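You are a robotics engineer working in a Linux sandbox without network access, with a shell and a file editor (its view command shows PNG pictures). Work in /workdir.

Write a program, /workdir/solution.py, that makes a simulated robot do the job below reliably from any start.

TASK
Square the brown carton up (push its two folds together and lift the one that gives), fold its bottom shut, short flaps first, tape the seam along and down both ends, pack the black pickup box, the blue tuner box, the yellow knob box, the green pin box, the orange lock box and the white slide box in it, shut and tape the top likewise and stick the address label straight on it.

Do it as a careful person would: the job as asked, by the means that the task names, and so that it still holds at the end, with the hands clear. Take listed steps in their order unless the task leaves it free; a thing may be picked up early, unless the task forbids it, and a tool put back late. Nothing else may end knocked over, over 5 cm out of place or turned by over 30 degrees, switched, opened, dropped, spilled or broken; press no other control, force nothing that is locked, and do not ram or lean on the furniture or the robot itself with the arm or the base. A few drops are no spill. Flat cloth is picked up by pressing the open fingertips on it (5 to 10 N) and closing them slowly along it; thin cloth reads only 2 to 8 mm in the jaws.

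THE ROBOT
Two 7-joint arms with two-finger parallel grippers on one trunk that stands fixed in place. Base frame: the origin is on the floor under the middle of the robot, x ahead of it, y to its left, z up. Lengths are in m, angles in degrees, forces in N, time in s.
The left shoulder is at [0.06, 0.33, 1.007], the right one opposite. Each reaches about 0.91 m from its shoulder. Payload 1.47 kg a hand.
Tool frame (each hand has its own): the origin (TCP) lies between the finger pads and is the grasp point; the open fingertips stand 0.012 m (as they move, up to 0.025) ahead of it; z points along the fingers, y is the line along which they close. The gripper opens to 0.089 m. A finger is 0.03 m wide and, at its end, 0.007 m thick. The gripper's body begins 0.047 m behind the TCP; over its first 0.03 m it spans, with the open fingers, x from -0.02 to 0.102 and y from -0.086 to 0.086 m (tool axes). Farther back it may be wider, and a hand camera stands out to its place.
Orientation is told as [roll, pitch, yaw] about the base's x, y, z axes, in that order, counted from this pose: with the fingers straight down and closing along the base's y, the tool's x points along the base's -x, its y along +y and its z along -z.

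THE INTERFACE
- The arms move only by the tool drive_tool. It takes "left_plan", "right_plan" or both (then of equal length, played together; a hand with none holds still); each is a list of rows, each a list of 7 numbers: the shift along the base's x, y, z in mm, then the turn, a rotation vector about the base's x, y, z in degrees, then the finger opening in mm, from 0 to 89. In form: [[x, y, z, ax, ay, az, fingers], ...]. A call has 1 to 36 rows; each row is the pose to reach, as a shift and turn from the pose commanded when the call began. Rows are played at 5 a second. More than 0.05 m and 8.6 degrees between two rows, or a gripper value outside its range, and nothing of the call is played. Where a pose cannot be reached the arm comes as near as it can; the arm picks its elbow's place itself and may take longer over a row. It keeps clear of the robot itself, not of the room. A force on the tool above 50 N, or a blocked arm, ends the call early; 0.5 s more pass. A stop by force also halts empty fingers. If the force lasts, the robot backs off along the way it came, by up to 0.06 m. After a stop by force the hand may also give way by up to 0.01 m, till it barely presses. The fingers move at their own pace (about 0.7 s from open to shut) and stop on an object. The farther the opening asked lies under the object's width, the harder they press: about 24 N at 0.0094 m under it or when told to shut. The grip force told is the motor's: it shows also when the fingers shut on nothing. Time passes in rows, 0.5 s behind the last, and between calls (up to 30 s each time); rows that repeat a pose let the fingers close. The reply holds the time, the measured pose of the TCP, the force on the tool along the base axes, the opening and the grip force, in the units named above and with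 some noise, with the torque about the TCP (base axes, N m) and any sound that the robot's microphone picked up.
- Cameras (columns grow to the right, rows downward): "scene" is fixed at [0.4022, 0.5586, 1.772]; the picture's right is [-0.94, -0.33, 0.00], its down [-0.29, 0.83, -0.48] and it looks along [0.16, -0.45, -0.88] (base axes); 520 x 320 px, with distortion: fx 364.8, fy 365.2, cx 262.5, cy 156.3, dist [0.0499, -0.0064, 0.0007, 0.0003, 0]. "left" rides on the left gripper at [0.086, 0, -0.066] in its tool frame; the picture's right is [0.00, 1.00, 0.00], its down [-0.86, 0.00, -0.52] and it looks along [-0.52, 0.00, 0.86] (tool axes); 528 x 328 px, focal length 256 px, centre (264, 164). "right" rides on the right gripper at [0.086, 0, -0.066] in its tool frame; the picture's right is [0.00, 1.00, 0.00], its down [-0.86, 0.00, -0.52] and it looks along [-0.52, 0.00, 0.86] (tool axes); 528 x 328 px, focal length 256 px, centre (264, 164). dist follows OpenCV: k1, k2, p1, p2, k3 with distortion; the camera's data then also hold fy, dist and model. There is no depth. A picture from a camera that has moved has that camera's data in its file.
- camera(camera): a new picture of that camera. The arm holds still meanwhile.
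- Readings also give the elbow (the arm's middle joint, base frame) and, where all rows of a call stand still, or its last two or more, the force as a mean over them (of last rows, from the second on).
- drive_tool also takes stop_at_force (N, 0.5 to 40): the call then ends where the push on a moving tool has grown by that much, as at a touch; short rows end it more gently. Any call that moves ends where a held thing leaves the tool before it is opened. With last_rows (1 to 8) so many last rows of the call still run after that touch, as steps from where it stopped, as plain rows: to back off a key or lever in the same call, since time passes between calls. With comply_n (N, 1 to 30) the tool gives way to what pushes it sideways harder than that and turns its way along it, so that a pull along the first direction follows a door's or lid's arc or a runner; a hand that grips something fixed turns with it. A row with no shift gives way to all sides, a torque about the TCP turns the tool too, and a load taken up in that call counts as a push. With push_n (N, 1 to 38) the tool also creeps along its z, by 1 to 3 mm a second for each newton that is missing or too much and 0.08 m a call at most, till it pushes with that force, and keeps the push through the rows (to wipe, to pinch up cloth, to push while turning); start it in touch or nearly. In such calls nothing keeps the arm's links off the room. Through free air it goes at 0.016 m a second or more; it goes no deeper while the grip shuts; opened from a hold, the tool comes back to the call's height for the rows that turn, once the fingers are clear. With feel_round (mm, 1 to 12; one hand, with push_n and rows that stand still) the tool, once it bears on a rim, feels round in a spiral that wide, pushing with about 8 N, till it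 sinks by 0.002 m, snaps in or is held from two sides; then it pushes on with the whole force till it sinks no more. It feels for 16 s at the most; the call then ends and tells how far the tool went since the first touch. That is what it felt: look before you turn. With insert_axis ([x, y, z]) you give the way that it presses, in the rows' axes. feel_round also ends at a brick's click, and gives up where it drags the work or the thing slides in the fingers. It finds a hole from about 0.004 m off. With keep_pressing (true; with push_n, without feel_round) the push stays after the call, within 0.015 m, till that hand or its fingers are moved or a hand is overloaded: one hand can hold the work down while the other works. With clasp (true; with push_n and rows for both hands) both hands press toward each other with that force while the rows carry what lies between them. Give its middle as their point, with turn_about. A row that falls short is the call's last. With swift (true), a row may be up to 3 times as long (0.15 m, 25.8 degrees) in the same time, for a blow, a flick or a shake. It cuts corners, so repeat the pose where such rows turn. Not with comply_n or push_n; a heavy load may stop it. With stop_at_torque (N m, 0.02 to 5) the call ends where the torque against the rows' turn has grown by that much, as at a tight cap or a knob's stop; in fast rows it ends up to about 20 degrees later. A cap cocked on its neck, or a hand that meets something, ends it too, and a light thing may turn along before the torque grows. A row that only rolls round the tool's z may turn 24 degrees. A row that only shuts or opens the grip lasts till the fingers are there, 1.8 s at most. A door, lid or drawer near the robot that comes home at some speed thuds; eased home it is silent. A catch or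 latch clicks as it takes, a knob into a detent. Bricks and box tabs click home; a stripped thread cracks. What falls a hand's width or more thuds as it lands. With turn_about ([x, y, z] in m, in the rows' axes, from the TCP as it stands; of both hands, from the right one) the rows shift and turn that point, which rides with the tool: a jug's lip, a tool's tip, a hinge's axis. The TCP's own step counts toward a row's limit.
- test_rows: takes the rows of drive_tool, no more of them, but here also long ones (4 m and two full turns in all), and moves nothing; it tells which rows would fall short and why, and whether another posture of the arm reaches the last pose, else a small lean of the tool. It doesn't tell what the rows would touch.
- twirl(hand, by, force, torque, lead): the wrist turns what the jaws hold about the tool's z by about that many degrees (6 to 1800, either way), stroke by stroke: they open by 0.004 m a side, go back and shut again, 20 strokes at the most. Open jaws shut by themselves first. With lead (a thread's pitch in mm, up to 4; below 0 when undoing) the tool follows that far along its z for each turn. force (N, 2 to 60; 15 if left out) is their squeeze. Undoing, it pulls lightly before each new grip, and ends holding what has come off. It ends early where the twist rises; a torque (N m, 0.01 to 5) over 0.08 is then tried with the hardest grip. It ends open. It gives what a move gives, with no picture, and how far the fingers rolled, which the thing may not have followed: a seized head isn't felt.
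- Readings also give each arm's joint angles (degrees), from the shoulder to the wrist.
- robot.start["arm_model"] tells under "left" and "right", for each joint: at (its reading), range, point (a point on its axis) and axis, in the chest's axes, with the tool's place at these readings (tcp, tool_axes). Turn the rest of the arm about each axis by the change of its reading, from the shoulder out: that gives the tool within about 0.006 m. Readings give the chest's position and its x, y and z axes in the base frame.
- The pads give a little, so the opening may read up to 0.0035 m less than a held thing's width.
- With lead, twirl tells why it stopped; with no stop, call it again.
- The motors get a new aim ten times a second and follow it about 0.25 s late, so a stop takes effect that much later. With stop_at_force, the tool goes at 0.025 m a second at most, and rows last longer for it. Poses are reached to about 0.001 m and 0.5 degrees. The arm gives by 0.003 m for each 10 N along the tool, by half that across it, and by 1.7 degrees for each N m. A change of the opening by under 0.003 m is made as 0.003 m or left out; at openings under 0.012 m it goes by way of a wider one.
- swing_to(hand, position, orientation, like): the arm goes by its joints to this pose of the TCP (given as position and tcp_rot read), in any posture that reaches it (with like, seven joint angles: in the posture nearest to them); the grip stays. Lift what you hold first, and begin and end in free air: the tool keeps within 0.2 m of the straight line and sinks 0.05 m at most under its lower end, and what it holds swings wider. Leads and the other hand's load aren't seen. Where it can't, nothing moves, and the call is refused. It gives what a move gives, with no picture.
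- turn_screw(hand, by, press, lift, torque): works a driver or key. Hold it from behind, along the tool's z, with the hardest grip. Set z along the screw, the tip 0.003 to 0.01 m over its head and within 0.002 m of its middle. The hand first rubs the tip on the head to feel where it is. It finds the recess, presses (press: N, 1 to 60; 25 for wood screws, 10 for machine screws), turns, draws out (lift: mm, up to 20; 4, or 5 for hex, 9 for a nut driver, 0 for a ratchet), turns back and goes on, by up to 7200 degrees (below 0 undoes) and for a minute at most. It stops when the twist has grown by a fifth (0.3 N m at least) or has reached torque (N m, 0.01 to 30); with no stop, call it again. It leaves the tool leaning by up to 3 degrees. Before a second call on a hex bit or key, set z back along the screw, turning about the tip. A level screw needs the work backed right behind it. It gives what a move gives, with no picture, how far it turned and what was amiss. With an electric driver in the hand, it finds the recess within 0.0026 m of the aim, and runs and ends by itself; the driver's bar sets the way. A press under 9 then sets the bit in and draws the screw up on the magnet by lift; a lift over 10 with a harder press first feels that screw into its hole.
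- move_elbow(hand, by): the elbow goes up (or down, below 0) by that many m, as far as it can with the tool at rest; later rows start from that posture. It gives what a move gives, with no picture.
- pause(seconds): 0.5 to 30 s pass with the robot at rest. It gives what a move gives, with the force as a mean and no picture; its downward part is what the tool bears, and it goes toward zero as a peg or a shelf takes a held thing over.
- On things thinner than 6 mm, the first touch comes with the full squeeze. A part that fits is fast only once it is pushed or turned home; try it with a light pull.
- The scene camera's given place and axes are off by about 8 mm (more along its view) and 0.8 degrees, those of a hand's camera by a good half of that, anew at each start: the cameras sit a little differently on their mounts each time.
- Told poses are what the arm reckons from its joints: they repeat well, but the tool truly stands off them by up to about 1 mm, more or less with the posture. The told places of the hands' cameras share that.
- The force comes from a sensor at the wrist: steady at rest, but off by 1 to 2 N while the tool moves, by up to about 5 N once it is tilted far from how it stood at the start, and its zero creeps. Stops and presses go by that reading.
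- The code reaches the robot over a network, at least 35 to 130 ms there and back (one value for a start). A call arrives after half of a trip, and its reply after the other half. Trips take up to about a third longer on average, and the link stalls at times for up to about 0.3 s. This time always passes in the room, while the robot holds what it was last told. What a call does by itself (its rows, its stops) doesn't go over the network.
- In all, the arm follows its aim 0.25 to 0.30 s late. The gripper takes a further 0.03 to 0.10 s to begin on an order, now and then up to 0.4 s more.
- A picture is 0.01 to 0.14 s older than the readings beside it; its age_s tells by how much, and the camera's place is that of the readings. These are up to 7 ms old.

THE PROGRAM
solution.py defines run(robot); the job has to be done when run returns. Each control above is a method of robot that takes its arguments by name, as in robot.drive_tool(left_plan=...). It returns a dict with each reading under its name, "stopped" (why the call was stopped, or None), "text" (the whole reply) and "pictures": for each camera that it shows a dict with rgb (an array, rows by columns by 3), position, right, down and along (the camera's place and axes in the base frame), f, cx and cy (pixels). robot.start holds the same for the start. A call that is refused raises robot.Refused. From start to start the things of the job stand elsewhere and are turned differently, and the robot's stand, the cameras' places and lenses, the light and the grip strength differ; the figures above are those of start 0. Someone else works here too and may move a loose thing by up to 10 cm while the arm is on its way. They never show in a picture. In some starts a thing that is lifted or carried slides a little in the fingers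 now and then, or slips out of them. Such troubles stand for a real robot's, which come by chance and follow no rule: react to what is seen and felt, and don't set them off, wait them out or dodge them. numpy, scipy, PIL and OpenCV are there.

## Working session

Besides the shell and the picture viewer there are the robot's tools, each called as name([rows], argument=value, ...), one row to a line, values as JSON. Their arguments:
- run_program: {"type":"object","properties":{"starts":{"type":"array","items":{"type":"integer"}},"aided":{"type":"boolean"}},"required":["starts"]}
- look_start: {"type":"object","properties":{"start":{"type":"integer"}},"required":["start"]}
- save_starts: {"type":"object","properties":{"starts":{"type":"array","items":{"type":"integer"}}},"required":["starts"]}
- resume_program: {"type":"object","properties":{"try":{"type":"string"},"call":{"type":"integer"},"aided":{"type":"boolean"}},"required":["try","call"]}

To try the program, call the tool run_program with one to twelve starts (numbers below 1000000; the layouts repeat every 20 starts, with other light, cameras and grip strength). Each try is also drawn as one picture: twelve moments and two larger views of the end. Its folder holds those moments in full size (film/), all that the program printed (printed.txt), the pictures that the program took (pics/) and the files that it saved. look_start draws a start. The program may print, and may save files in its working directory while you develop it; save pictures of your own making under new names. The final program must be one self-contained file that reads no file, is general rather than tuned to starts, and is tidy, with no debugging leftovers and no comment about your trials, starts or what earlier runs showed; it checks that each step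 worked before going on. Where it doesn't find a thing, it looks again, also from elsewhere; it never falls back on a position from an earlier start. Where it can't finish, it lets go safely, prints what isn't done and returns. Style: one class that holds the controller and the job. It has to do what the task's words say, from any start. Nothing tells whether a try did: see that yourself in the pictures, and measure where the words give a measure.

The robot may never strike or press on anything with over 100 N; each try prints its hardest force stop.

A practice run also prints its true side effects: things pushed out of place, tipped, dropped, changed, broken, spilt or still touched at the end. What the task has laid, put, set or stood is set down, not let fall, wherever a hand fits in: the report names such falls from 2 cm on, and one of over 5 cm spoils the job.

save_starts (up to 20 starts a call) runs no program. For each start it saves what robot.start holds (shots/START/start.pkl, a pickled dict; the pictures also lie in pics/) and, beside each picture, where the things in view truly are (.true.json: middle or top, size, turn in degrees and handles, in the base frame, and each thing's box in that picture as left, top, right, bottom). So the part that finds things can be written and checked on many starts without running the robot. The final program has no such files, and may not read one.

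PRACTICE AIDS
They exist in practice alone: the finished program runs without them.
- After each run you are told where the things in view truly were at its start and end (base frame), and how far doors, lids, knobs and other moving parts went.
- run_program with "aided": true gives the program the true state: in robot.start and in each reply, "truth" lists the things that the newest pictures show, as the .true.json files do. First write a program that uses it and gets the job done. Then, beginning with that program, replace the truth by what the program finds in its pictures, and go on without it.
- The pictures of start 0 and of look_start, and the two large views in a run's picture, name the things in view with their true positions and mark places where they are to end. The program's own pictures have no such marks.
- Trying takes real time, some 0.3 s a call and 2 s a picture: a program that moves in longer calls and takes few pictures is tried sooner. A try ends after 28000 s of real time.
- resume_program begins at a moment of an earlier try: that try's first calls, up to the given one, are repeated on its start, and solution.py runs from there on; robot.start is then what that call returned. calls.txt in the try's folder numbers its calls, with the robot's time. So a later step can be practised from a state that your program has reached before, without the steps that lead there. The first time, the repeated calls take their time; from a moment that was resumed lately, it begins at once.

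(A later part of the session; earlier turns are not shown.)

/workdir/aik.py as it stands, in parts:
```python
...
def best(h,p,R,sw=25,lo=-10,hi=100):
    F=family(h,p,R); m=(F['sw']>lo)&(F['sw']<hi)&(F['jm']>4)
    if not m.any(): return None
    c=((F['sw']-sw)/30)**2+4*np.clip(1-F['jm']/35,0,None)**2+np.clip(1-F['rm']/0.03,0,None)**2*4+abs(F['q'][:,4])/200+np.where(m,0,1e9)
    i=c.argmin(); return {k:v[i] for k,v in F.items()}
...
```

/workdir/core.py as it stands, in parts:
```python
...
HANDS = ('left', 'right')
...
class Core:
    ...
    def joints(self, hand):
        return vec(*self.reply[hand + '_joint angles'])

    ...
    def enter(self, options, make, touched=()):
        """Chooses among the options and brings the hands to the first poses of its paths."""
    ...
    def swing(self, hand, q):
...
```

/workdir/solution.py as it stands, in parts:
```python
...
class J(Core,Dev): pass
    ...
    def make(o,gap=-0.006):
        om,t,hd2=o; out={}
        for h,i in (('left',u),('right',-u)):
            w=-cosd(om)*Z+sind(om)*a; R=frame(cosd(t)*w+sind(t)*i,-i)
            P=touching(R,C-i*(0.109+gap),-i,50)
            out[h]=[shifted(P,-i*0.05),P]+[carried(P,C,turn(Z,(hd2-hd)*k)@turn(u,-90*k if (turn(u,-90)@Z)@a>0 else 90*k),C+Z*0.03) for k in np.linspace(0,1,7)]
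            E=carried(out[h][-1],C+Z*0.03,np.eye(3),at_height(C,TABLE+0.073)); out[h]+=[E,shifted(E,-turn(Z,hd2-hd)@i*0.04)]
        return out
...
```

```bash
cd /workdir && ls && cat core.py
```

```text
__pycache__
aik.py
base.py
core.py
dev.py
exp_square.py
geo.py
kin.py
mont.py
pics
runs
shots
solution.py
start0
steps.py
tr.py
v
import math
import re

import cv2
import numpy as np
from scipy.spatial.transform import Rotation

X, Y, Z = np.eye(3)
HANDS = ('left', 'right')
SIDE = {'left': -1, 'right': 1}
TABLE = 0.85

# ---------------------------------------------------------------- geometry

def vec(*parts):
    return np.array(parts, float)


def unit(v):
    return v / np.linalg.norm(v, axis=-1, keepdims=True)


def sind(angle):
    return np.sin(np.radians(angle))


def cosd(angle):
    return np.cos(np.radians(angle))


def level(heading):
    """Level unit vector of that heading."""
    return vec(cosd(heading), sind(heading), 0)


def heading_of(v):
    return math.degrees(math.atan2(v[1], v[0]))


def wrap(angle, period=360):
    return (angle + period / 2) % period - period / 2


def at_height(point, z):
    return vec(point[0], point[1], z)


def turn(axis, angle):
    return Rotation.from_rotvec(unit(axis) * math.radians(angle)).as_matrix()


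def turn_between(a, b):
    """Rotation vector, in degrees, that takes the axes a to the axes b."""
    return np.degrees(Rotation.from_matrix(b @ a.T).as_rotvec())


def frame(z, x):
    """Tool axes with the fingers along z and the camera as far toward x as that allows."""
    z = unit(z)
    x = unit(x - (x @ z) * z)
    return np.column_stack([x, np.cross(z, x), z])


DOWN = frame(-Z, -X)

# A pose is (TCP, tool axes, opening in mm).

def shifted(pose, by):
    return pose[0] + by, pose[1], pose[2]


def opened(pose, opening):
    return pose[0], pose[1], opening


def backed(pose, by):
    return shifted(pose, -by * pose[1][:, 2])


def carried(pose, pivot, rotation, to):
    """The pose after what it holds has turned about pivot, and pivot has gone to another place."""
    return to + rotation @ (pose[0] - pivot), rotation @ pose[1], pose[2]


def between(a, b, share):
    rotation = Rotation.from_rotvec(np.radians(turn_between(a[1], b[1])) * share).as_matrix()
    return a[0] + (b[0] - a[0]) * share, rotation @ a[1], a[2] + (b[2] - a[2]) * share


def subdivide(paths, step, angle):
    """Equally long lists of poses, filled in so that no hand goes or turns more than that at once."""
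    rows = {hand: [] for hand in paths}
    for k in range(len(next(iter(paths.values()))) - 1):
        count = max(math.ceil(max(np.linalg.norm(p[k + 1][0] - p[k][0]) / step,
                                  np.linalg.norm(turn_between(p[k][1], p[k + 1][1])) / angle, 1) - 1e-6)
                    for p in paths.values())
        for hand, p in paths.items():
            rows[hand] += [between(p[k], p[k + 1], i / count) for i in range(1, count + 1)]
    return rows


def tip_lead(opening):
    """How far the fingertips stand ahead of the TCP."""
    return math.sqrt(0.055 ** 2 - (opening / 2000 - 0.009) ** 2) - 0.030


def touching(axes, point, normal, opening=0):
    """Pose whose fingertips, centred over the point, just touch the plane there."""
    n = axes.T @ normal
    rim = 0.015 * abs(n[0]) + (0.007 + opening / 2000) * abs(n[1])
    return point + normal * rim - axes[:, 2] * tip_lead(opening), axes, opening


# ---------------------------------------------------------------- the arms

SHOULDER = {'left': vec(0.06, 0.33, 1.007), 'right': vec(0.06, -0.33, 1.007)}
UPPER_ARM, FOREARM, WRIST_TO_TCP = vec(0.0525, 0, 0.293), vec(-0.0775, 0, 0.3425), vec(-0.076, 0, 0.247)
JOINT_LOW, JOINT_HIGH = vec(-175, -116, -175, -3, -175, -95, -175), vec(175, 118, 175, 181, 175, 178, 175)
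FLANGE = np.diag([-1.0, -1.0, 1.0])
CAMERA_AT = vec(0.086, 0, -0.066)
CAMERA_AXES = np.array([[0, 1, 0], [-0.8563, 0, -0.5165], [-0.5165, 0, 0.8563]]).T

# Balls (x, y, z, radius) that fill the links and the gripper, each in its own axes.
LINK_BALLS = {
    2: [(0, 0, 0, .07), (0, 0, .08, .055), (0, 0, .15, .052), (.02, 0, .22, .052)],
    3: [(0, .04, 0, .056), (0, -.04, 0, .056), (-.05, 0, .07, .055), (-.0775, 0, .14, .048),
        (-.0775, 0, .21, .046), (-.0775, 0, .28, .046)],
    5: [(0, .03, 0, .05), (0, -.03, 0, .05), (-.076, 0, 0, .046), (-.076, 0, .05, .045), (-.076, 0, .1, .042)],
}
BODY_BALLS = [(0, 0, -.115, .04), (0, .026, -.075, .028), (0, -.026, -.075, .028), (-.035, 0, -.1, .023),
              (.092, 0, -.083, .024), (.075, 0, -.115, .014), (.055, 0, -.14, .014)]


def spin(axis, angles):
    """Rotation matrices about the base's y (1) or z (2), one for each angle in radians."""
    i, j = ((2, 0), (0, 1))[axis - 1]
    m = np.zeros(np.shape(angles) + (3, 3))
    m[..., axis, axis] = 1
    m[..., i, i] = m[..., j, j] = np.cos(angles)
    m[..., j, i] = np.sin(angles)
    m[..., i, j] = -m[..., j, i]
    return m


def joint_signs(hand):
    return np.array([SIDE[hand], 1] * 3 + [SIDE[hand]])


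def chain(hand, q):
    """For postures q (n x 7): each joint's place and the axes of the link after it, the TCP and the tool's axes."""
    angles = np.radians(q * joint_signs(hand))
    axes, links = np.eye(3), []
    for k in range(7):
        axes = axes @ spin(2 - k % 2, angles[:, k])
        links.append(axes)
    shoulder = np.tile(SHOULDER[hand], (len(q), 1))
    elbow = shoulder + links[2] @ UPPER_ARM
    wrist = elbow + links[3] @ FOREARM
    tcp = wrist + links[5] @ WRIST_TO_TCP
    return [shoulder] * 3 + [elbow, wrist, wrist, tcp], links, tcp, links[6] @ FLANGE


def postures(hand, pose, step=6):
    """All postures that reach the pose, in steps of the last joint."""
    last = np.radians(np.arange(-168, 169, step)).repeat(2)
    branch = np.tile([1, -1], len(last) // 2)
    hand_axes = pose[1] @ FLANGE @ spin(2, -last)
    to_wrist = pose[0] - hand_axes @ WRIST_TO_TCP - SHOULDER[hand]
    upper, fore = np.linalg.norm(UPPER_ARM), np.linalg.norm(FOREARM)
    bend = ((to_wrist ** 2).sum(1) - upper ** 2 - fore ** 2) / (2 * upper * fore)
    elbow = math.atan2(*UPPER_ARM[::2]) - math.atan2(*FOREARM[::2]) + np.arccos(np.clip(bend, -1, 1))
    line, fore_axis = unit(UPPER_ARM + spin(1, elbow) @ FOREARM), spin(1, elbow)[:, :, 2]
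    aim, pitch_axis = unit(to_wrist), hand_axes[:, :, 1]
    across = aim - (aim * pitch_axis).sum(1, keepdims=True) * pitch_axis
    share = (line * fore_axis).sum(1) / np.linalg.norm(across, axis=1)
    forearm = (share[:, None] * unit(across)
               + (branch * np.sqrt(np.clip(1 - share ** 2, 0, 1)))[:, None] * np.cross(pitch_axis, unit(across)))

    def triad(a, b):
        c = unit(np.cross(a, b) + 1e-12)
        return np.stack([a, c, np.cross(a, c)], -1)

    arm = triad(aim, forearm) @ triad(line, fore_axis).transpose(0, 2, 1)
    rest = (arm @ spin(1, elbow)).transpose(0, 2, 1) @ hand_axes
    q = np.degrees(np.stack([np.arctan2(arm[:, 1, 2], arm[:, 0, 2]), np.arccos(np.clip(arm[:, 2, 2], -1, 1)),
                             np.arctan2(arm[:, 2, 1], -arm[:, 2, 0]), elbow, np.arctan2(-rest[:, 0, 1], rest[:, 1, 1]),
                             np.arctan2(-rest[:, 2, 0], rest[:, 2, 2]), last], 1))[(abs(bend) < 1) & (abs(share) < 1)]
    q = np.vstack([q, wrap(q * [1, -1, 1, 1, 1, 1, 1] + [180, 0, 180, 0, 0, 0, 0])]) * joint_signs(hand)
    return q[(joint_room(q) > 5) & (abs(q[:, [0, 2]]).max(1) < 135)]


def joint_room(q):
    return np.minimum(q - JOINT_LOW, JOINT_HIGH - q).min(-1)


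def follow(hand, q, poses):
    """The postures (poses x n x 7) that the robot's least-motion rule runs through, and how far each run falls short."""
    run, short = [q], np.zeros(len(q))
    for target, axes, _ in poses:
        for _ in range(3):
            places, links, tcp, tool = chain(hand, q)
            pivots = np.stack([links[k][:, :, 2 - k % 2] for k in range(7)], 1) * joint_signs(hand)[:, None]
            jacobian = np.concatenate([np.cross(pivots, tcp[:, None] - np.stack(places, 1)), 0.2 * pivots], 2)
            error = np.hstack([target - tcp, 0.1 * np.cross(tool, axes, axis=-2).sum(2)])
            gram = jacobian.transpose(0, 2, 1) @ jacobian + 2e-5 * np.eye(6)
            change = np.degrees(jacobian @ np.linalg.solve(gram, error[:, :, None]))[:, :, 0]
            q = q + np.clip(change, -25, 25)
        short = np.maximum(short, np.linalg.norm(error, axis=1))
        run.append(q)
    return np.array(run), short


def balls(hand, q, opening, load=()):
    """Balls (n x m x 4) that fill the arm, the gripper, what it holds and, as the last two, the fingertips."""
    places, links, tcp, tool = chain(hand, q)
    half, tip = opening / 2000, tip_lead(opening)
    fingers = [(0, side * (half + out), tip - back, radius)
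               for out, back, radius in ((.025, .06, .022), (.006, .033, .015), (.001, .011, .011)) for side in (1, -1)]
    parts = [(places[k], links[k], LINK_BALLS[k]) for k in LINK_BALLS] + [(tcp, tool, BODY_BALLS + list(load) + fingers)]
    centres = [origin[:, None] + np.array(part)[:, :3] @ axes.transpose(0, 2, 1) for origin, axes, part in parts]
    radii = np.array([ball[3] for _, _, part in parts for ball in part])
    return np.concatenate([np.concatenate(centres, 1), np.broadcast_to(radii[:, None], (len(q), len(radii), 1))], 2)


def ball_gap(a, b):
    apart = np.linalg.norm(a[..., :, None, :3] - b[..., None, :, :3], axis=-1)
    return (apart - a[..., :, None, 3] - b[..., None, :, 3]).min((-1, -2))


def block_gap(some_balls, blocks):
    """Least room between the balls and blocks, each of them (centre, heading, half sizes)."""
    gap = np.full(some_balls.shape[:-2], 1.0)
    for centre, heading, half in blocks:
        out = abs((some_balls[..., :3] - centre) @ turn(Z, heading)) - half
        distance = np.linalg.norm(np.maximum(out, 0), axis=-1) + np.minimum(out.max(-1), 0)
        gap = np.minimum(gap, (distance - some_balls[..., 3]).min(-1))
    return gap


def shortfall(room, wanted):
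    """Cost that is 0 with the wanted room, 1 with half of it and 4 with none."""
    return 4 * np.clip(1 - room / wanted, 0, None) ** 2


def strain(hand, q):
    """How awkward the postures are: near a joint's end, stretched out, or with the elbow in or down."""
    places = chain(hand, q)[0]
    aim, elbow = unit(places[4] - places[0]), places[3] - places[0]
    up = unit(Z - aim * aim[:, 2:])
    swivel = np.degrees(np.arctan2((elbow * np.cross(aim, up)).sum(1) * SIDE[hand], (elbow * up).sum(1)))
    return (2 * shortfall(joint_room(q) - 3, 24) + 2 * shortfall(q[:, 3] - 25, 24) + shortfall(165 - q[:, 3], 16)
            + ((swivel - 25) / 70) ** 2 + (q[:, 4] / 200) ** 2)


class Core:
    """Motion layer."""

    def __init__(self, robot):
        self.robot = robot
        self.reply = robot.start if 'left_position' in robot.start else robot.pause(seconds=0.5)
        self.aim = {hand: self.measured(hand) for hand in HANDS}
        self.load = {hand: () for hand in HANDS}
        self.blocks = {'table': (vec(0.9, 0, TABLE - 0.3), 0, vec(0.62, 1.5, 0.3))}

    # ------------------------------------------------------------ readings

    def measured(self, hand):
        axes = Rotation.from_euler('xyz', self.reply[hand + '_tcp_rot'], degrees=True).as_matrix() @ DOWN
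        return vec(*self.reply[hand + '_position']), axes, min(89.0, self.width(hand))

    def width(self, hand):
        return 1000 * self.reply[hand + '_grip_width']

    def force(self, hand):
        return vec(*self.reply[hand + '_ft_force'])

    def joints(self, hand):
        return vec(*self.reply[hand + '_joint angles'])

    def resync(self, hand):
        self.aim[hand] = opened(self.measured(hand), self.aim[hand][2])

    # ------------------------------------------------------------ straight moves

    def play(self, paths, step=0.04, angle=8.0, rest=0, **options):
        """Drives the hands through their poses together. Tells whether a stop that was asked for ended it."""
        rows = subdivide({hand: [self.aim[hand]] + list(p) for hand, p in paths.items()}, step, angle)
        rows = {hand: r + r[-1:] * rest for hand, r in rows.items()}
        while len(next(iter(rows.values()))):
            self.reply = self.robot.drive_tool(**options, **{
                hand + '_plan': [[*map(float, (p - self.aim[hand][0]) * 1000),
                                  *map(float, turn_between(self.aim[hand][1], axes)), float(opening)]
                                 for p, axes, opening in r[:36]] for hand, r in rows.items()})
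            why, text = self.reply['stopped'], self.reply['text']
            done = int(re.search(r'stopped in row (\d+)', text).group(1)) if why else 36
            for hand, r in rows.items():
                self.aim[hand] = r[:done][-1]
            if why or 'out of reach' in text:
                for hand in rows:
                    self.resync(hand)
                if why and 'left the tool' in why:
                    rows = subdivide({hand: [self.aim[hand]] + r[done - 1:] for hand, r in rows.items()}, step, angle)
                    continue
                if why and 'as much as was asked' in why:
                    return True
                raise RuntimeError(f'a move ended early ({why or text.splitlines()[-1]})')
            rows = {hand: r[36:] for hand, r in rows.items()}
        return False

    def go(self, hand, *poses, **options):
        return self.play({hand: poses}, **options)

    def shift(self, hand, by, **options):
        return self.go(hand, shifted(self.aim[hand], by), **options)

    def grip(self, hand, opening):
        self.aim[hand] = opened(self.aim[hand], opening)
        self.go(hand, self.aim[hand], rest=4)

    def wait(self, seconds):
        self.reply = self.robot.pause(seconds=seconds)

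    # ------------------------------------------------------------ planning

    def body(self, hand, q=None, opening=None):
        q = self.joints(hand)[None] if q is None else q
        return balls(hand, q, self.aim[hand][2] if opening is None else opening, self.load[hand])

    def room(self, hand, shapes, touched=()):
        """Room that an arm's balls have to the things on the table and to its own shoulder."""
        things = [block for name, block in self.blocks.items() if name not in touched]
        column = np.array([(*(SHOULDER[other] - Z * down), 0.065) for other in HANDS for down in (0, 0.1, 0.2)])
        return np.minimum(block_gap(shapes[..., 4:-2, :], things), ball_gap(shapes[..., 10:, :], column) - 0.02)

    def plan(self, paths, touched=(), start=None):
        """Cost of playing the paths, and the postures in which to begin them."""
        rows = subdivide({hand: [p[0]] + list(p) for hand, p in paths.items()}, 0.05, 12)
        found = {}
        for hand, poses in rows.items():
            q = postures(hand, poses[0]) if start is None else start[hand][None]
            if not len(q):
                return 1e6, None
            q = q[np.argsort(strain(hand, q))[:24]]
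            run, short = follow(hand, q, poses[1:])
            shapes = np.array([self.body(hand, r, pose[2]) for r, pose in zip(run, poses)])
            cost = (strain(hand, run.reshape(-1, 7)).reshape(run.shape[:2]).max(0) + 2000 * np.clip(short - 0.001, 0, None)
                    + 2 * shortfall(self.room(hand, shapes, touched).min(0), 0.012)
                    + abs(q - self.joints(hand)).max(1) / 600)
            best = np.argsort(cost)[:5]
            found[hand] = cost[best], q[best], shapes[:, best]
        for hand in set(HANDS) - set(rows):
            found[hand] = np.zeros(1), self.joints(hand)[None], self.body(hand)[None]
        left, right = found['left'], found['right']
        gap = ball_gap(left[2][:, :, None], right[2][:, None]).min(0)
        cost = left[0][:, None] + right[0] + 2 * shortfall(gap, 0.025) + 0.2 * shortfall(gap, 0.08)
        i, j = np.unravel_index(cost.argmin(), cost.shape)
        self.note = f'L {left[0][i]:.1f} R {right[0][j]:.1f} gap {1000 * gap[i, j]:.0f}'
        return cost[i, j], {'left': left[1][i], 'right': right[1][j]}

    def choose(self, options, make, touched=()):
        """Of the options, earlier ones preferred, the one whose paths make(option) suit the arms best."""
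        best = None
        for rank, option in enumerate(options):
            if best and best[0] < 0.15 * rank + 0.6:
                break
            cost, start = self.plan(make(option), touched)
            if best is None or cost + 0.15 * rank < best[0]:
                best = cost + 0.15 * rank, option, start, getattr(self, 'note', '')
        print(f'   choose {best[1] if np.size(best[1]) < 9 else ""} cost {best[0]:.1f} {best[3]}')
        return best[:3]

    def enter(self, options, make, touched=()):
        """Chooses among the options and brings the hands to the first poses of its paths."""
        cost, option, start = self.choose(options, make, touched)
        if cost > 40:
            raise RuntimeError('the arms cannot reach the work')
        paths = make(option)
        self.travel({hand: start[hand] for hand in paths})
        for hand, p in paths.items():
            self.aim[hand] = opened(self.aim[hand], p[0][2])
        self.play({hand: p[:1] for hand, p in paths.items()}, rest=2)
        return option

    def home(self, hand):
        pose = vec(0.3, -0.5 * SIDE[hand], 1.2), turn(Z, -160 * SIDE[hand]) @ DOWN, 0
        q = postures(hand, pose)
        return q[strain(hand, q).argmin()]

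    def raised(self, hand, q, by):
        """The posture nearest to q with the tool moved up and toward the shoulder."""
        _, _, tcp, tool = chain(hand, q[None])
        shift = by * (Z + 0.4 * unit(at_height(SHOULDER[hand] - tcp[0], 0)))
        return follow(hand, q[None], [(tcp[0] + shift * k / 4, tool[0], 0) for k in range(1, 5)])[0][-1, 0]

    def route(self, hand, a, b, other):
        """The postures of a clear way from a to b while the other arm's balls stand still, and what it lacks in room."""
        up_a, up_b, home = self.raised(hand, a, 0.12), self.raised(hand, b, 0.12), self.home(hand)
        best = None
        for stops in ([a, b], [a, up_a, b], [a, up_b, b], [a, up_a, up_b, b], [a, home, b], [a, up_a, home, up_b, b]):
            legs = [np.linspace(p, q, 4 * math.ceil(abs(q - p).max() / 30 + 1e-6) + 1)[1:] for p, q in zip(stops, stops[1:])]
            way = np.vstack([a] + legs)
            shapes = self.body(hand, way)
            room = np.minimum(np.minimum(self.room(hand, shapes), ball_gap(shapes, other)),
                              block_gap(shapes[:, -2:], self.blocks.values()))
            lack = max(0, min(room[0], room[-1], 0.035) - 0.004 - room.min()) + (joint_room(way).min() < 2)
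            if best is None or lack < best[1] - 0.002:
                best = way[4::4], lack
            if not lack:
                break
        return best

    def travel(self, goals):
        """Takes the arms through free air to the postures, one after the other."""
        hands, best = list(goals), None
        for order in (hands, hands[::-1]):
            moves = [(hand, goals[hand]) for hand in order]
            for steps in (moves, [(order[-1], self.home(order[-1]))] + moves):
                now, ways = {hand: self.joints(hand) for hand in HANDS}, []
                for hand, goal in steps:
                    other = HANDS[hand == 'left']
                    ways.append((hand, *self.route(hand, now[hand], goal, self.body(other, now[other][None]))))
                    now[hand] = goal
                lack = sum(way[2] for way in ways) + 0.002 * len(steps)
                if best is None or lack < best[0]:
                    best = lack, ways
                if lack < 0.005:
                    break
        if best[0] > 0.007:
            print(f'   travel lacks {1000 * best[0]:.0f} mm')
        for hand, way, _ in best[1]:
            for q in way:
                self.swing(hand, q)

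    def swing(self, hand, q):
        _, _, tcp, tool = chain(hand, q[None])
        angles = Rotation.from_matrix(tool[0] @ DOWN).as_euler('xyz', degrees=True)
        self.reply = self.robot.swing_to(hand=hand, position=tcp[0].tolist(), orientation=angles.tolist(), like=q.tolist())
        self.resync(hand)
        if self.reply['stopped']:
            raise RuntimeError(f"a swing ended early ({self.reply['stopped']})")
        if abs(self.joints(hand) - q).max() > 8:
            print('   posture asked', q.round(), 'got', self.joints(hand).round())

    def park(self, *hands):
        self.travel({hand: self.home(hand) for hand in hands})
```

```bash
cd /workdir && cat solution.py && cat dev.py && tail -30 runs/043_start14/calls.txt && cat runs/043_start14/printed.txt | tail -30
```

```text
import sys; sys.path.insert(0,'/workdir')
from dev import *
class J(Core,Dev): pass
def run(robot):
    s=J(robot)
    C=vec(0.451,-0.307,0.972); hd=-53; u=level(hd); a=np.cross(Z,u)
    s.blocks['carton']=(at_height(C,0.93),hd,vec(.11,.074,.083)); s.blocks['gun']=(vec(.508,-.58,.879),-3,vec(.155,.063,.03)); s.blocks['boxes']=(vec(.45,.1,.866),0,vec(.14,.17,.016)); s.blocks['feeder']=(vec(.66,-.111,.89),0,vec(.07,.05,.043))
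    def make(o,gap=-0.006):
        om,t,hd2=o; out={}
        for h,i in (('left',u),('right',-u)):
            w=-cosd(om)*Z+sind(om)*a; R=frame(cosd(t)*w+sind(t)*i,-i)
            P=touching(R,C-i*(0.109+gap),-i,50)
            out[h]=[shifted(P,-i*0.05),P]+[carried(P,C,turn(Z,(hd2-hd)*k)@turn(u,-90*k if (turn(u,-90)@Z)@a>0 else 90*k),C+Z*0.03) for k in np.linspace(0,1,7)]
            E=carried(out[h][-1],C+Z*0.03,np.eye(3),at_height(C,TABLE+0.073)); out[h]+=[E,shifted(E,-turn(Z,hd2-hd)@i*0.04)]
        return out
    o=s.enter([(om,t,hd2) for hd2 in (-53,-70,-85) for t in (30,20) for om in (55,45,70,35)],make,('carton',)); P=make(o)
    s.play({h:[shifted(P[h][1],(P[h][0][0]-P[h][1][0])*0.25)] for h in P},step=0.02); s.brief('near')
    s.play({h:P[h][1:2] for h in P},step=0.003); s.brief('clasp'); s.state()
    s.play({h:P[h][2:3] for h in P},step=0.01); s.brief('lift'); s.state()
    s.play({h:P[h][3:-2] for h in P},angle=6); s.brief('turned'); T=s.state()
    print([(n,T[n]['centre']) for n in T if 'wall' in n])
    s.play({h:P[h][-2:-1] for h in P},step=0.008); s.brief('down')
    s.play({h:P[h][-1:] for h in P},step=0.01); T=s.state('','left','right','scene')
    print([(n[13:],T[n].get('centre')) for n in T if 'carton' in n])
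from core import *
class Dev:
    def shot(s,*cams):
        T={}
        for c in cams or ('scene',):
            r=s.robot.camera(camera=c); T.update({t['name']:t for t in r.get('truth',[])})
        s.truth=T; return T
    def state(s,tag='',*cams):
        T=s.shot(*cams); c=T.get('brown carton',{}); short=lambda n:''.join(w[0] for w in n.split()[2:])
        print(f"<{tag}> carton {c.get('centre')} yaw {c.get('yaw')} tilt {c.get('tilt')} |",' '.join(f"{short(n)}={t['now']:.0f}" for n,t in T.items() if 'now' in t)); return T
    def brief(s,tag='',hands=HANDS):
        r=s.reply
        print(f"[{tag}] t={r['clock']}",*[f"{h[0]}: p={r[h+'_position']} F={r[h+'_ft_force']} w={r[h+'_grip_width']}" for h in hands],*[l for l in r['text'].split('\n') if not l.startswith(('left_','right_','chest','clock')) and 'allow a turn' not in l])
196 298.4 s drive_tool
197 301.7 s drive_tool
198 302.9 s drive_tool
199 307.0 s drive_tool
200 308.8 s drive_tool
201 313.1 s drive_tool
202 313.2 s camera
203 316.1 s drive_tool
204 318.9 s drive_tool
205 324.8 s drive_tool
206 327.2 s drive_tool
207 329.3 s drive_tool
208 331.2 s drive_tool
209 332.8 s drive_tool
210 335.1 s swing_to
211 336.6 s swing_to
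212 338.0 s swing_to
213 339.4 s swing_to
214 340.8 s swing_to
215 342.1 s swing_to
216 343.5 s swing_to
217 344.9 s swing_to
218 347.0 s swing_to
219 348.4 s swing_to
220 350.0 s swing_to
221 351.4 s swing_to
222 352.8 s swing_to
223 353.9 s swing_to
224 355.1 s swing_to
225 356.2 s swing_to
   choose (55, 20, -53) cost 2.8 L 1.8 R 0.3 gap 46
   travel lacks 25 mm
Traceback (most recent call last):
  File "solution.py", line 16, in run
    o=s.enter([(om,t,hd2) for hd2 in (-53,-70,-85) for t in (30,20) for om in (55,45,70,35)],make,('carton',)); P=make(o)
  File "/workdir/core.py", line 378, in enter
    self.travel({hand: start[hand] for hand in paths})
    ~~~~~~~~~~~^^^^^^^^^^^^^^^^^^^^^^^^^^^^^^^^^^^^^^^
  File "/workdir/core.py", line 432, in travel
    self.swing(hand, q)
    ~~~~~~~~~~^^^^^^^^^
  File "/workdir/core.py", line 437, in swing
    self.reply = self.robot.swing_to(hand=hand, position=tcp[0].tolist(), orientation=angles.tolist(), like=q.tolist())
                 ~~~~~~~~~~~~~~~~~~~^^^^^^^^^^^^^^^^^^^^^^^^^^^^^^^^^^^^^^^^^^^^^^^^^^^^^^^^^^^^^^^^^^^^^^^^^^^^^^^^^^^
Refused: it found no way there; nothing moved
```

```bash
cd /workdir && ls runs/043_start14 runs/043_start14/film && cat mont.py && python3 mont.py v/m.png 4 0.6 runs/043_start14/film/*.png 2>&1 | tail -1; cat runs/042_start14/printed.txt | tail -5
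```

```text
runs/043_start14:
calls.txt
film
film.png
printed.txt
solution.py

runs/043_start14/film:
00_313s.png
01_313s.png
02_331s.png
03_331s.png
04_331s.png
05_331s.png
06_350s.png
07_350s.png
08_350s.png
09_350s.png
10_356s.png
11_356s.png
import sys,cv2,numpy as np,pickle
def mont(ims,cols,scale=1):
    h=max(i.shape[0] for i in ims); w=max(i.shape[1] for i in ims)
    rows=(len(ims)+cols-1)//cols
    M=np.zeros((rows*h,cols*w,3),np.uint8)
    for k,i in enumerate(ims):
        M[k//cols*h:k//cols*h+i.shape[0],k%cols*w:k%cols*w+i.shape[1]]=i
    if scale!=1: M=cv2.resize(M,None,fx=scale,fy=scale,interpolation=cv2.INTER_CUBIC if scale>1 else cv2.INTER_AREA)
    return M
if __name__=='__main__':
    out,cols,scale=sys.argv[1],int(sys.argv[2]),float(sys.argv[3])
    ims=[]
    for f in sys.argv[4:]:
        i=cv2.imread(f); cv2.putText(i,'/'.join(f.split('/')[-3:]).replace('pics/',''),(4,14),0,0.45,(0,255,255),1); ims.append(i)
    cv2.imwrite(out,mont(ims,cols,scale))
    return self._answer()
           ~~~~~~~~~~~~^^
Refused: it found no way there; nothing moved
```

View /workdir/start0/pics/000_scene.png

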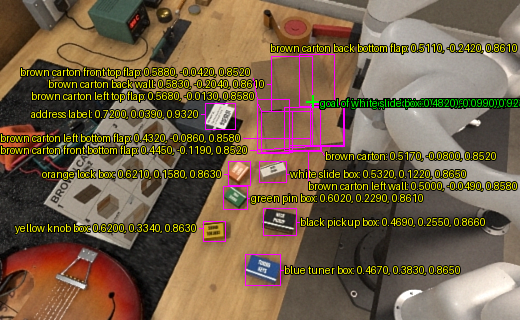

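```bash
cd /workdir && python3 mont.py v/m.png 3 0.8 runs/043_start14/film/{05,06,11}*.png
```

```text
(no output)
```

View /workdir/v/m.png

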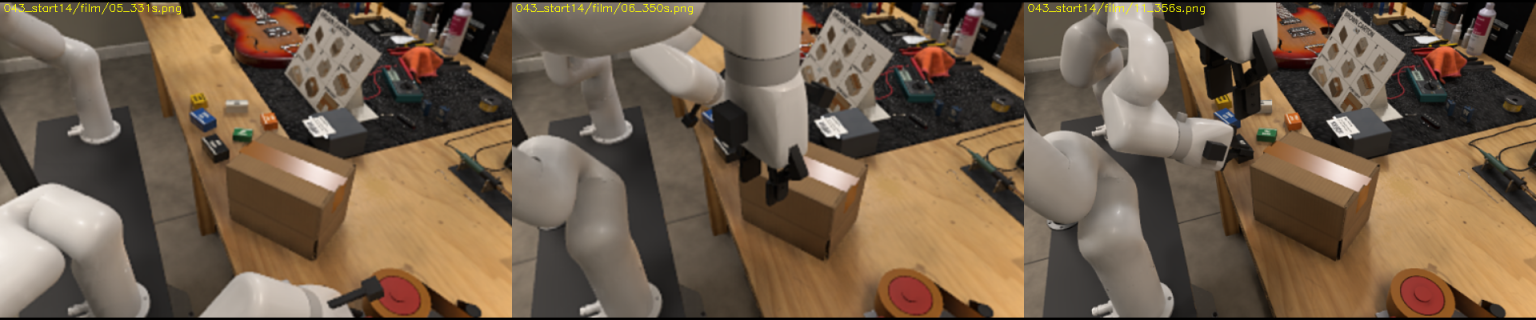

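```bash
cd /workdir && python3 - <<'E'
import re
s=open('core.py').read()
s=s.replace("""        for hand, way, _ in best[1]:
            for q in way:
                self.swing(hand, q)
""","""        self.ways = best[1]
        for hand, way, _ in best[1]:
            for q in way:
                self.swing(hand, q)
""")
open('core.py','w').write(s)
s=open('solution.py').read()
s=s.replace("    o=s.enter([(om","    print({h:s.joints(h).tolist() for h in HANDS},{h:s.aim[h][2] for h in HANDS})\n    try: o=s.enter([(om")
s=s.replace("make,('carton',)); P=make(o)","""make,('carton',))
    except robot.Refused as e:
        print(e,{h:s.joints(h).tolist() for h in HANDS})
        for h,w,l in s.ways: print(h,round(l,3),w.round().astype(int).tolist())
        return
    P=make(o)""")
open('solution.py','w').write(s)
E
```

```text
(no output)
```

resume_program(try="runs/042_start14", call=209, aided=true)

```text
start 14: the program ran to its end; ended at 356 s after 17 calls; force stops 0; side effects: none; picture: runs/044_start14/film.png
truly, at the start (base frame, m): brown carton middle [0.464, -0.237, 0.852], turned -79.0 degrees; black pickup box middle [0.36, -0.028, 0.866], turned -79.0 degrees; brown carton inside top [0.425, -0.244, 0.923], turned -79.0 degrees; blue tuner box middle [0.362, 0.112, 0.865], turned -70.0 degrees; yellow knob box middle [0.375, 0.217, 0.863], turned 93.0 degrees; green pin box middle [0.451, 0.009, 0.861], turned 152.0 degrees; orange lock box middle [0.543, 0.042, 0.863], turned -96.0 degrees; white slide box middle [0.478, 0.148, 0.865], turned 162.0 degrees; address label middle [0.62, -0.111, 0.932], turned -90.0 degrees; brown carton left bottom flap middle [0.381, -0.217, 0.858], turned to 0.0 degrees (shut 90.0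, open 0.0); brown carton front bottom flap middle [0.384, -0.252, 0.852], turned to 0.0 degrees (shut 90.0, open 0.0); brown carton left wall middle [0.457, -0.203, 0.858], turned to 2.0 degrees (shut 90.0, open 0.0); brown carton back bottom flap middle [0.41, -0.39, 0.861], turned to 0.0 degrees (shut 90.0, open 0.0); brown carton left top flap middle [0.533, -0.188, 0.858], turned to 0.0 degrees (shut 90.0, open 0.0); brown carton back wall middle [0.49, -0.375, 0.861], turned to 178.0 degrees (shut 90.0, open 0.0); brown carton right bottom flap middle [0.42, -0.423, 0.854], turned to -0.0 degrees (shut 90.0, open 0.0)
truly, at the end (base frame, m): brown carton middle [0.392, -0.348, 0.966], turned -53.0 degrees; black pickup box middle [0.36, -0.028, 0.866], turned -79.0 degrees; brown carton inside top [0.449, -0.304, 1.006], turned -53.0 degrees; blue tuner box middle [0.362, 0.112, 0.865], turned -70.0 degrees; yellow knob box middle [0.375, 0.217, 0.863], turned 93.0 degrees; green pin box middle [0.451, 0.009, 0.861], turned 152.0 degrees; orange lock box middle [0.543, 0.042, 0.863], turned -96.0 degrees; white slide box middle [0.478, 0.148, 0.865], turned 162.0 degrees; address label middle [0.62, -0.111, 0.932], turned -90.0 degrees; brown carton left wall middle [0.386, -0.222, 0.966], turned to 87.3 degrees (shut 90.0, open 0.0); brown carton left bottom flap middle [0.407, -0.251, 1.007], turned to 91.5 degrees (shut 90.0, open 0.0); brown carton left top flap middle [0.386, -0.222, 0.889], turned to 0.0 degrees (shut 90.0, open 0.0); brown carton front bottom flap middle [0.42, -0.326, 1.012], turned to 90.2 degrees (shut 90.0, open 0.0); brown carton back bottom flap middle [0.482, -0.288, 1.012], turned to 90.0 degrees (shut 90.0, open 0.0); brown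 carton back wall middle [0.51, -0.266, 0.966], turned to 92.7 degrees (shut 90.0, open 0.0); brown carton front top flap middle [0.392, -0.347, 0.885], turned to 1.2 degrees (shut 90.0, open 0.0)
truly, parts that move: brown carton left bottom flap turns from 90 (shut) to 0 (open) degrees: 0 at the start, 0 to 91.5 on the way, 91.5 at the end; brown carton front bottom flap turns from 90 (shut) to 0 (open) degrees: 0 at the start, 0 to 90.2 on the way, 90.2 at the end; brown carton left wall turns from 90 (shut) to 0 (open) degrees: 2 at the start, 2 to 87.3 on the way, 87.3 at the end; brown carton back bottom flap turns from 90 (shut) to 0 (open) degrees: 0 at the start, 0 to 90 on the way, 90 at the end; brown carton left top flap turns from 90 (shut) to 0 (open) degrees: 0 at the start, 0 to 0 on the way, 0 at the end; brown carton back wall turns from 90 (shut) to 0 (open) degrees: 178 at the start, 92.7 to 178 on the way, 92.7 at the end; brown carton right bottom flap turns from 90 (shut) to 0 (open) degrees: -0 at the start, -0 to 89.9 on the way, 89.9 at the end; brown carton right wall turns from 90 (shut) to 0 (open) degrees: 87.3 at the start, 87.3 to 87.3 on the way, 87.3 at the end
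{'left': [141.5, 43.6, -141.6, 104.5, 39.3, 101.9, 130.0], 'right': [31.3, -80.4, -66.3, 146.4, -68.6, 48.8, 5.0]} {'left': 0.0, 'right': 44.699999999999996}
   choose (55, 20, -53) cost 2.8 L 1.8 R 0.3 gap 46
   travel lacks 25 mm
it found no way there; nothing moved {'left': [40.9, 31.4, 52.2, 97.8, -77.5, 94.4, -132.0], 'right': [-2.1, -23.0, -17.3, 73.9, -8.5, 127.9, -43.4]}
right 0 [[14, -56, -43, 125, -40, 77, -18], [-3, -32, -19, 105, -10, 105, -42]]
left 0 [[141, 32, -147, 78, 35, 120, 136], [130, 31, -127, 80, 25, 117, 108], [119, 29, -106, 82, 15, 115, 80], [108, 27, -85, 84, 5, 112, 52], [98, 25, -65, 86, -5, 110, 24], [87, 23, -44, 88, -16, 108, -4], [76, 21, -24, 90, -26, 105, -32], [65, 20, -3, 93, -36, 103, -60], [54, 18, 18, 95, -46, 100, -88], [43, 16, 38, 97, -56, 98, -116], [33, 14, 59, 99, -66, 95, -143], [41, 31, 52, 98, -78, 94, -132]]
right 0.019 [[-2, -27, -18, 89, -10, 117, -43], [-2, -23, -18, 74, -9, 128, -43], [-28, -8, 7, 85, 0, 110, -32], [-55, 7, 32, 97, 9, 92, -22], [-81, 21, 57, 108, 17, 74, -11], [-107, 36, 82, 119, 26, 56, 0]]
```

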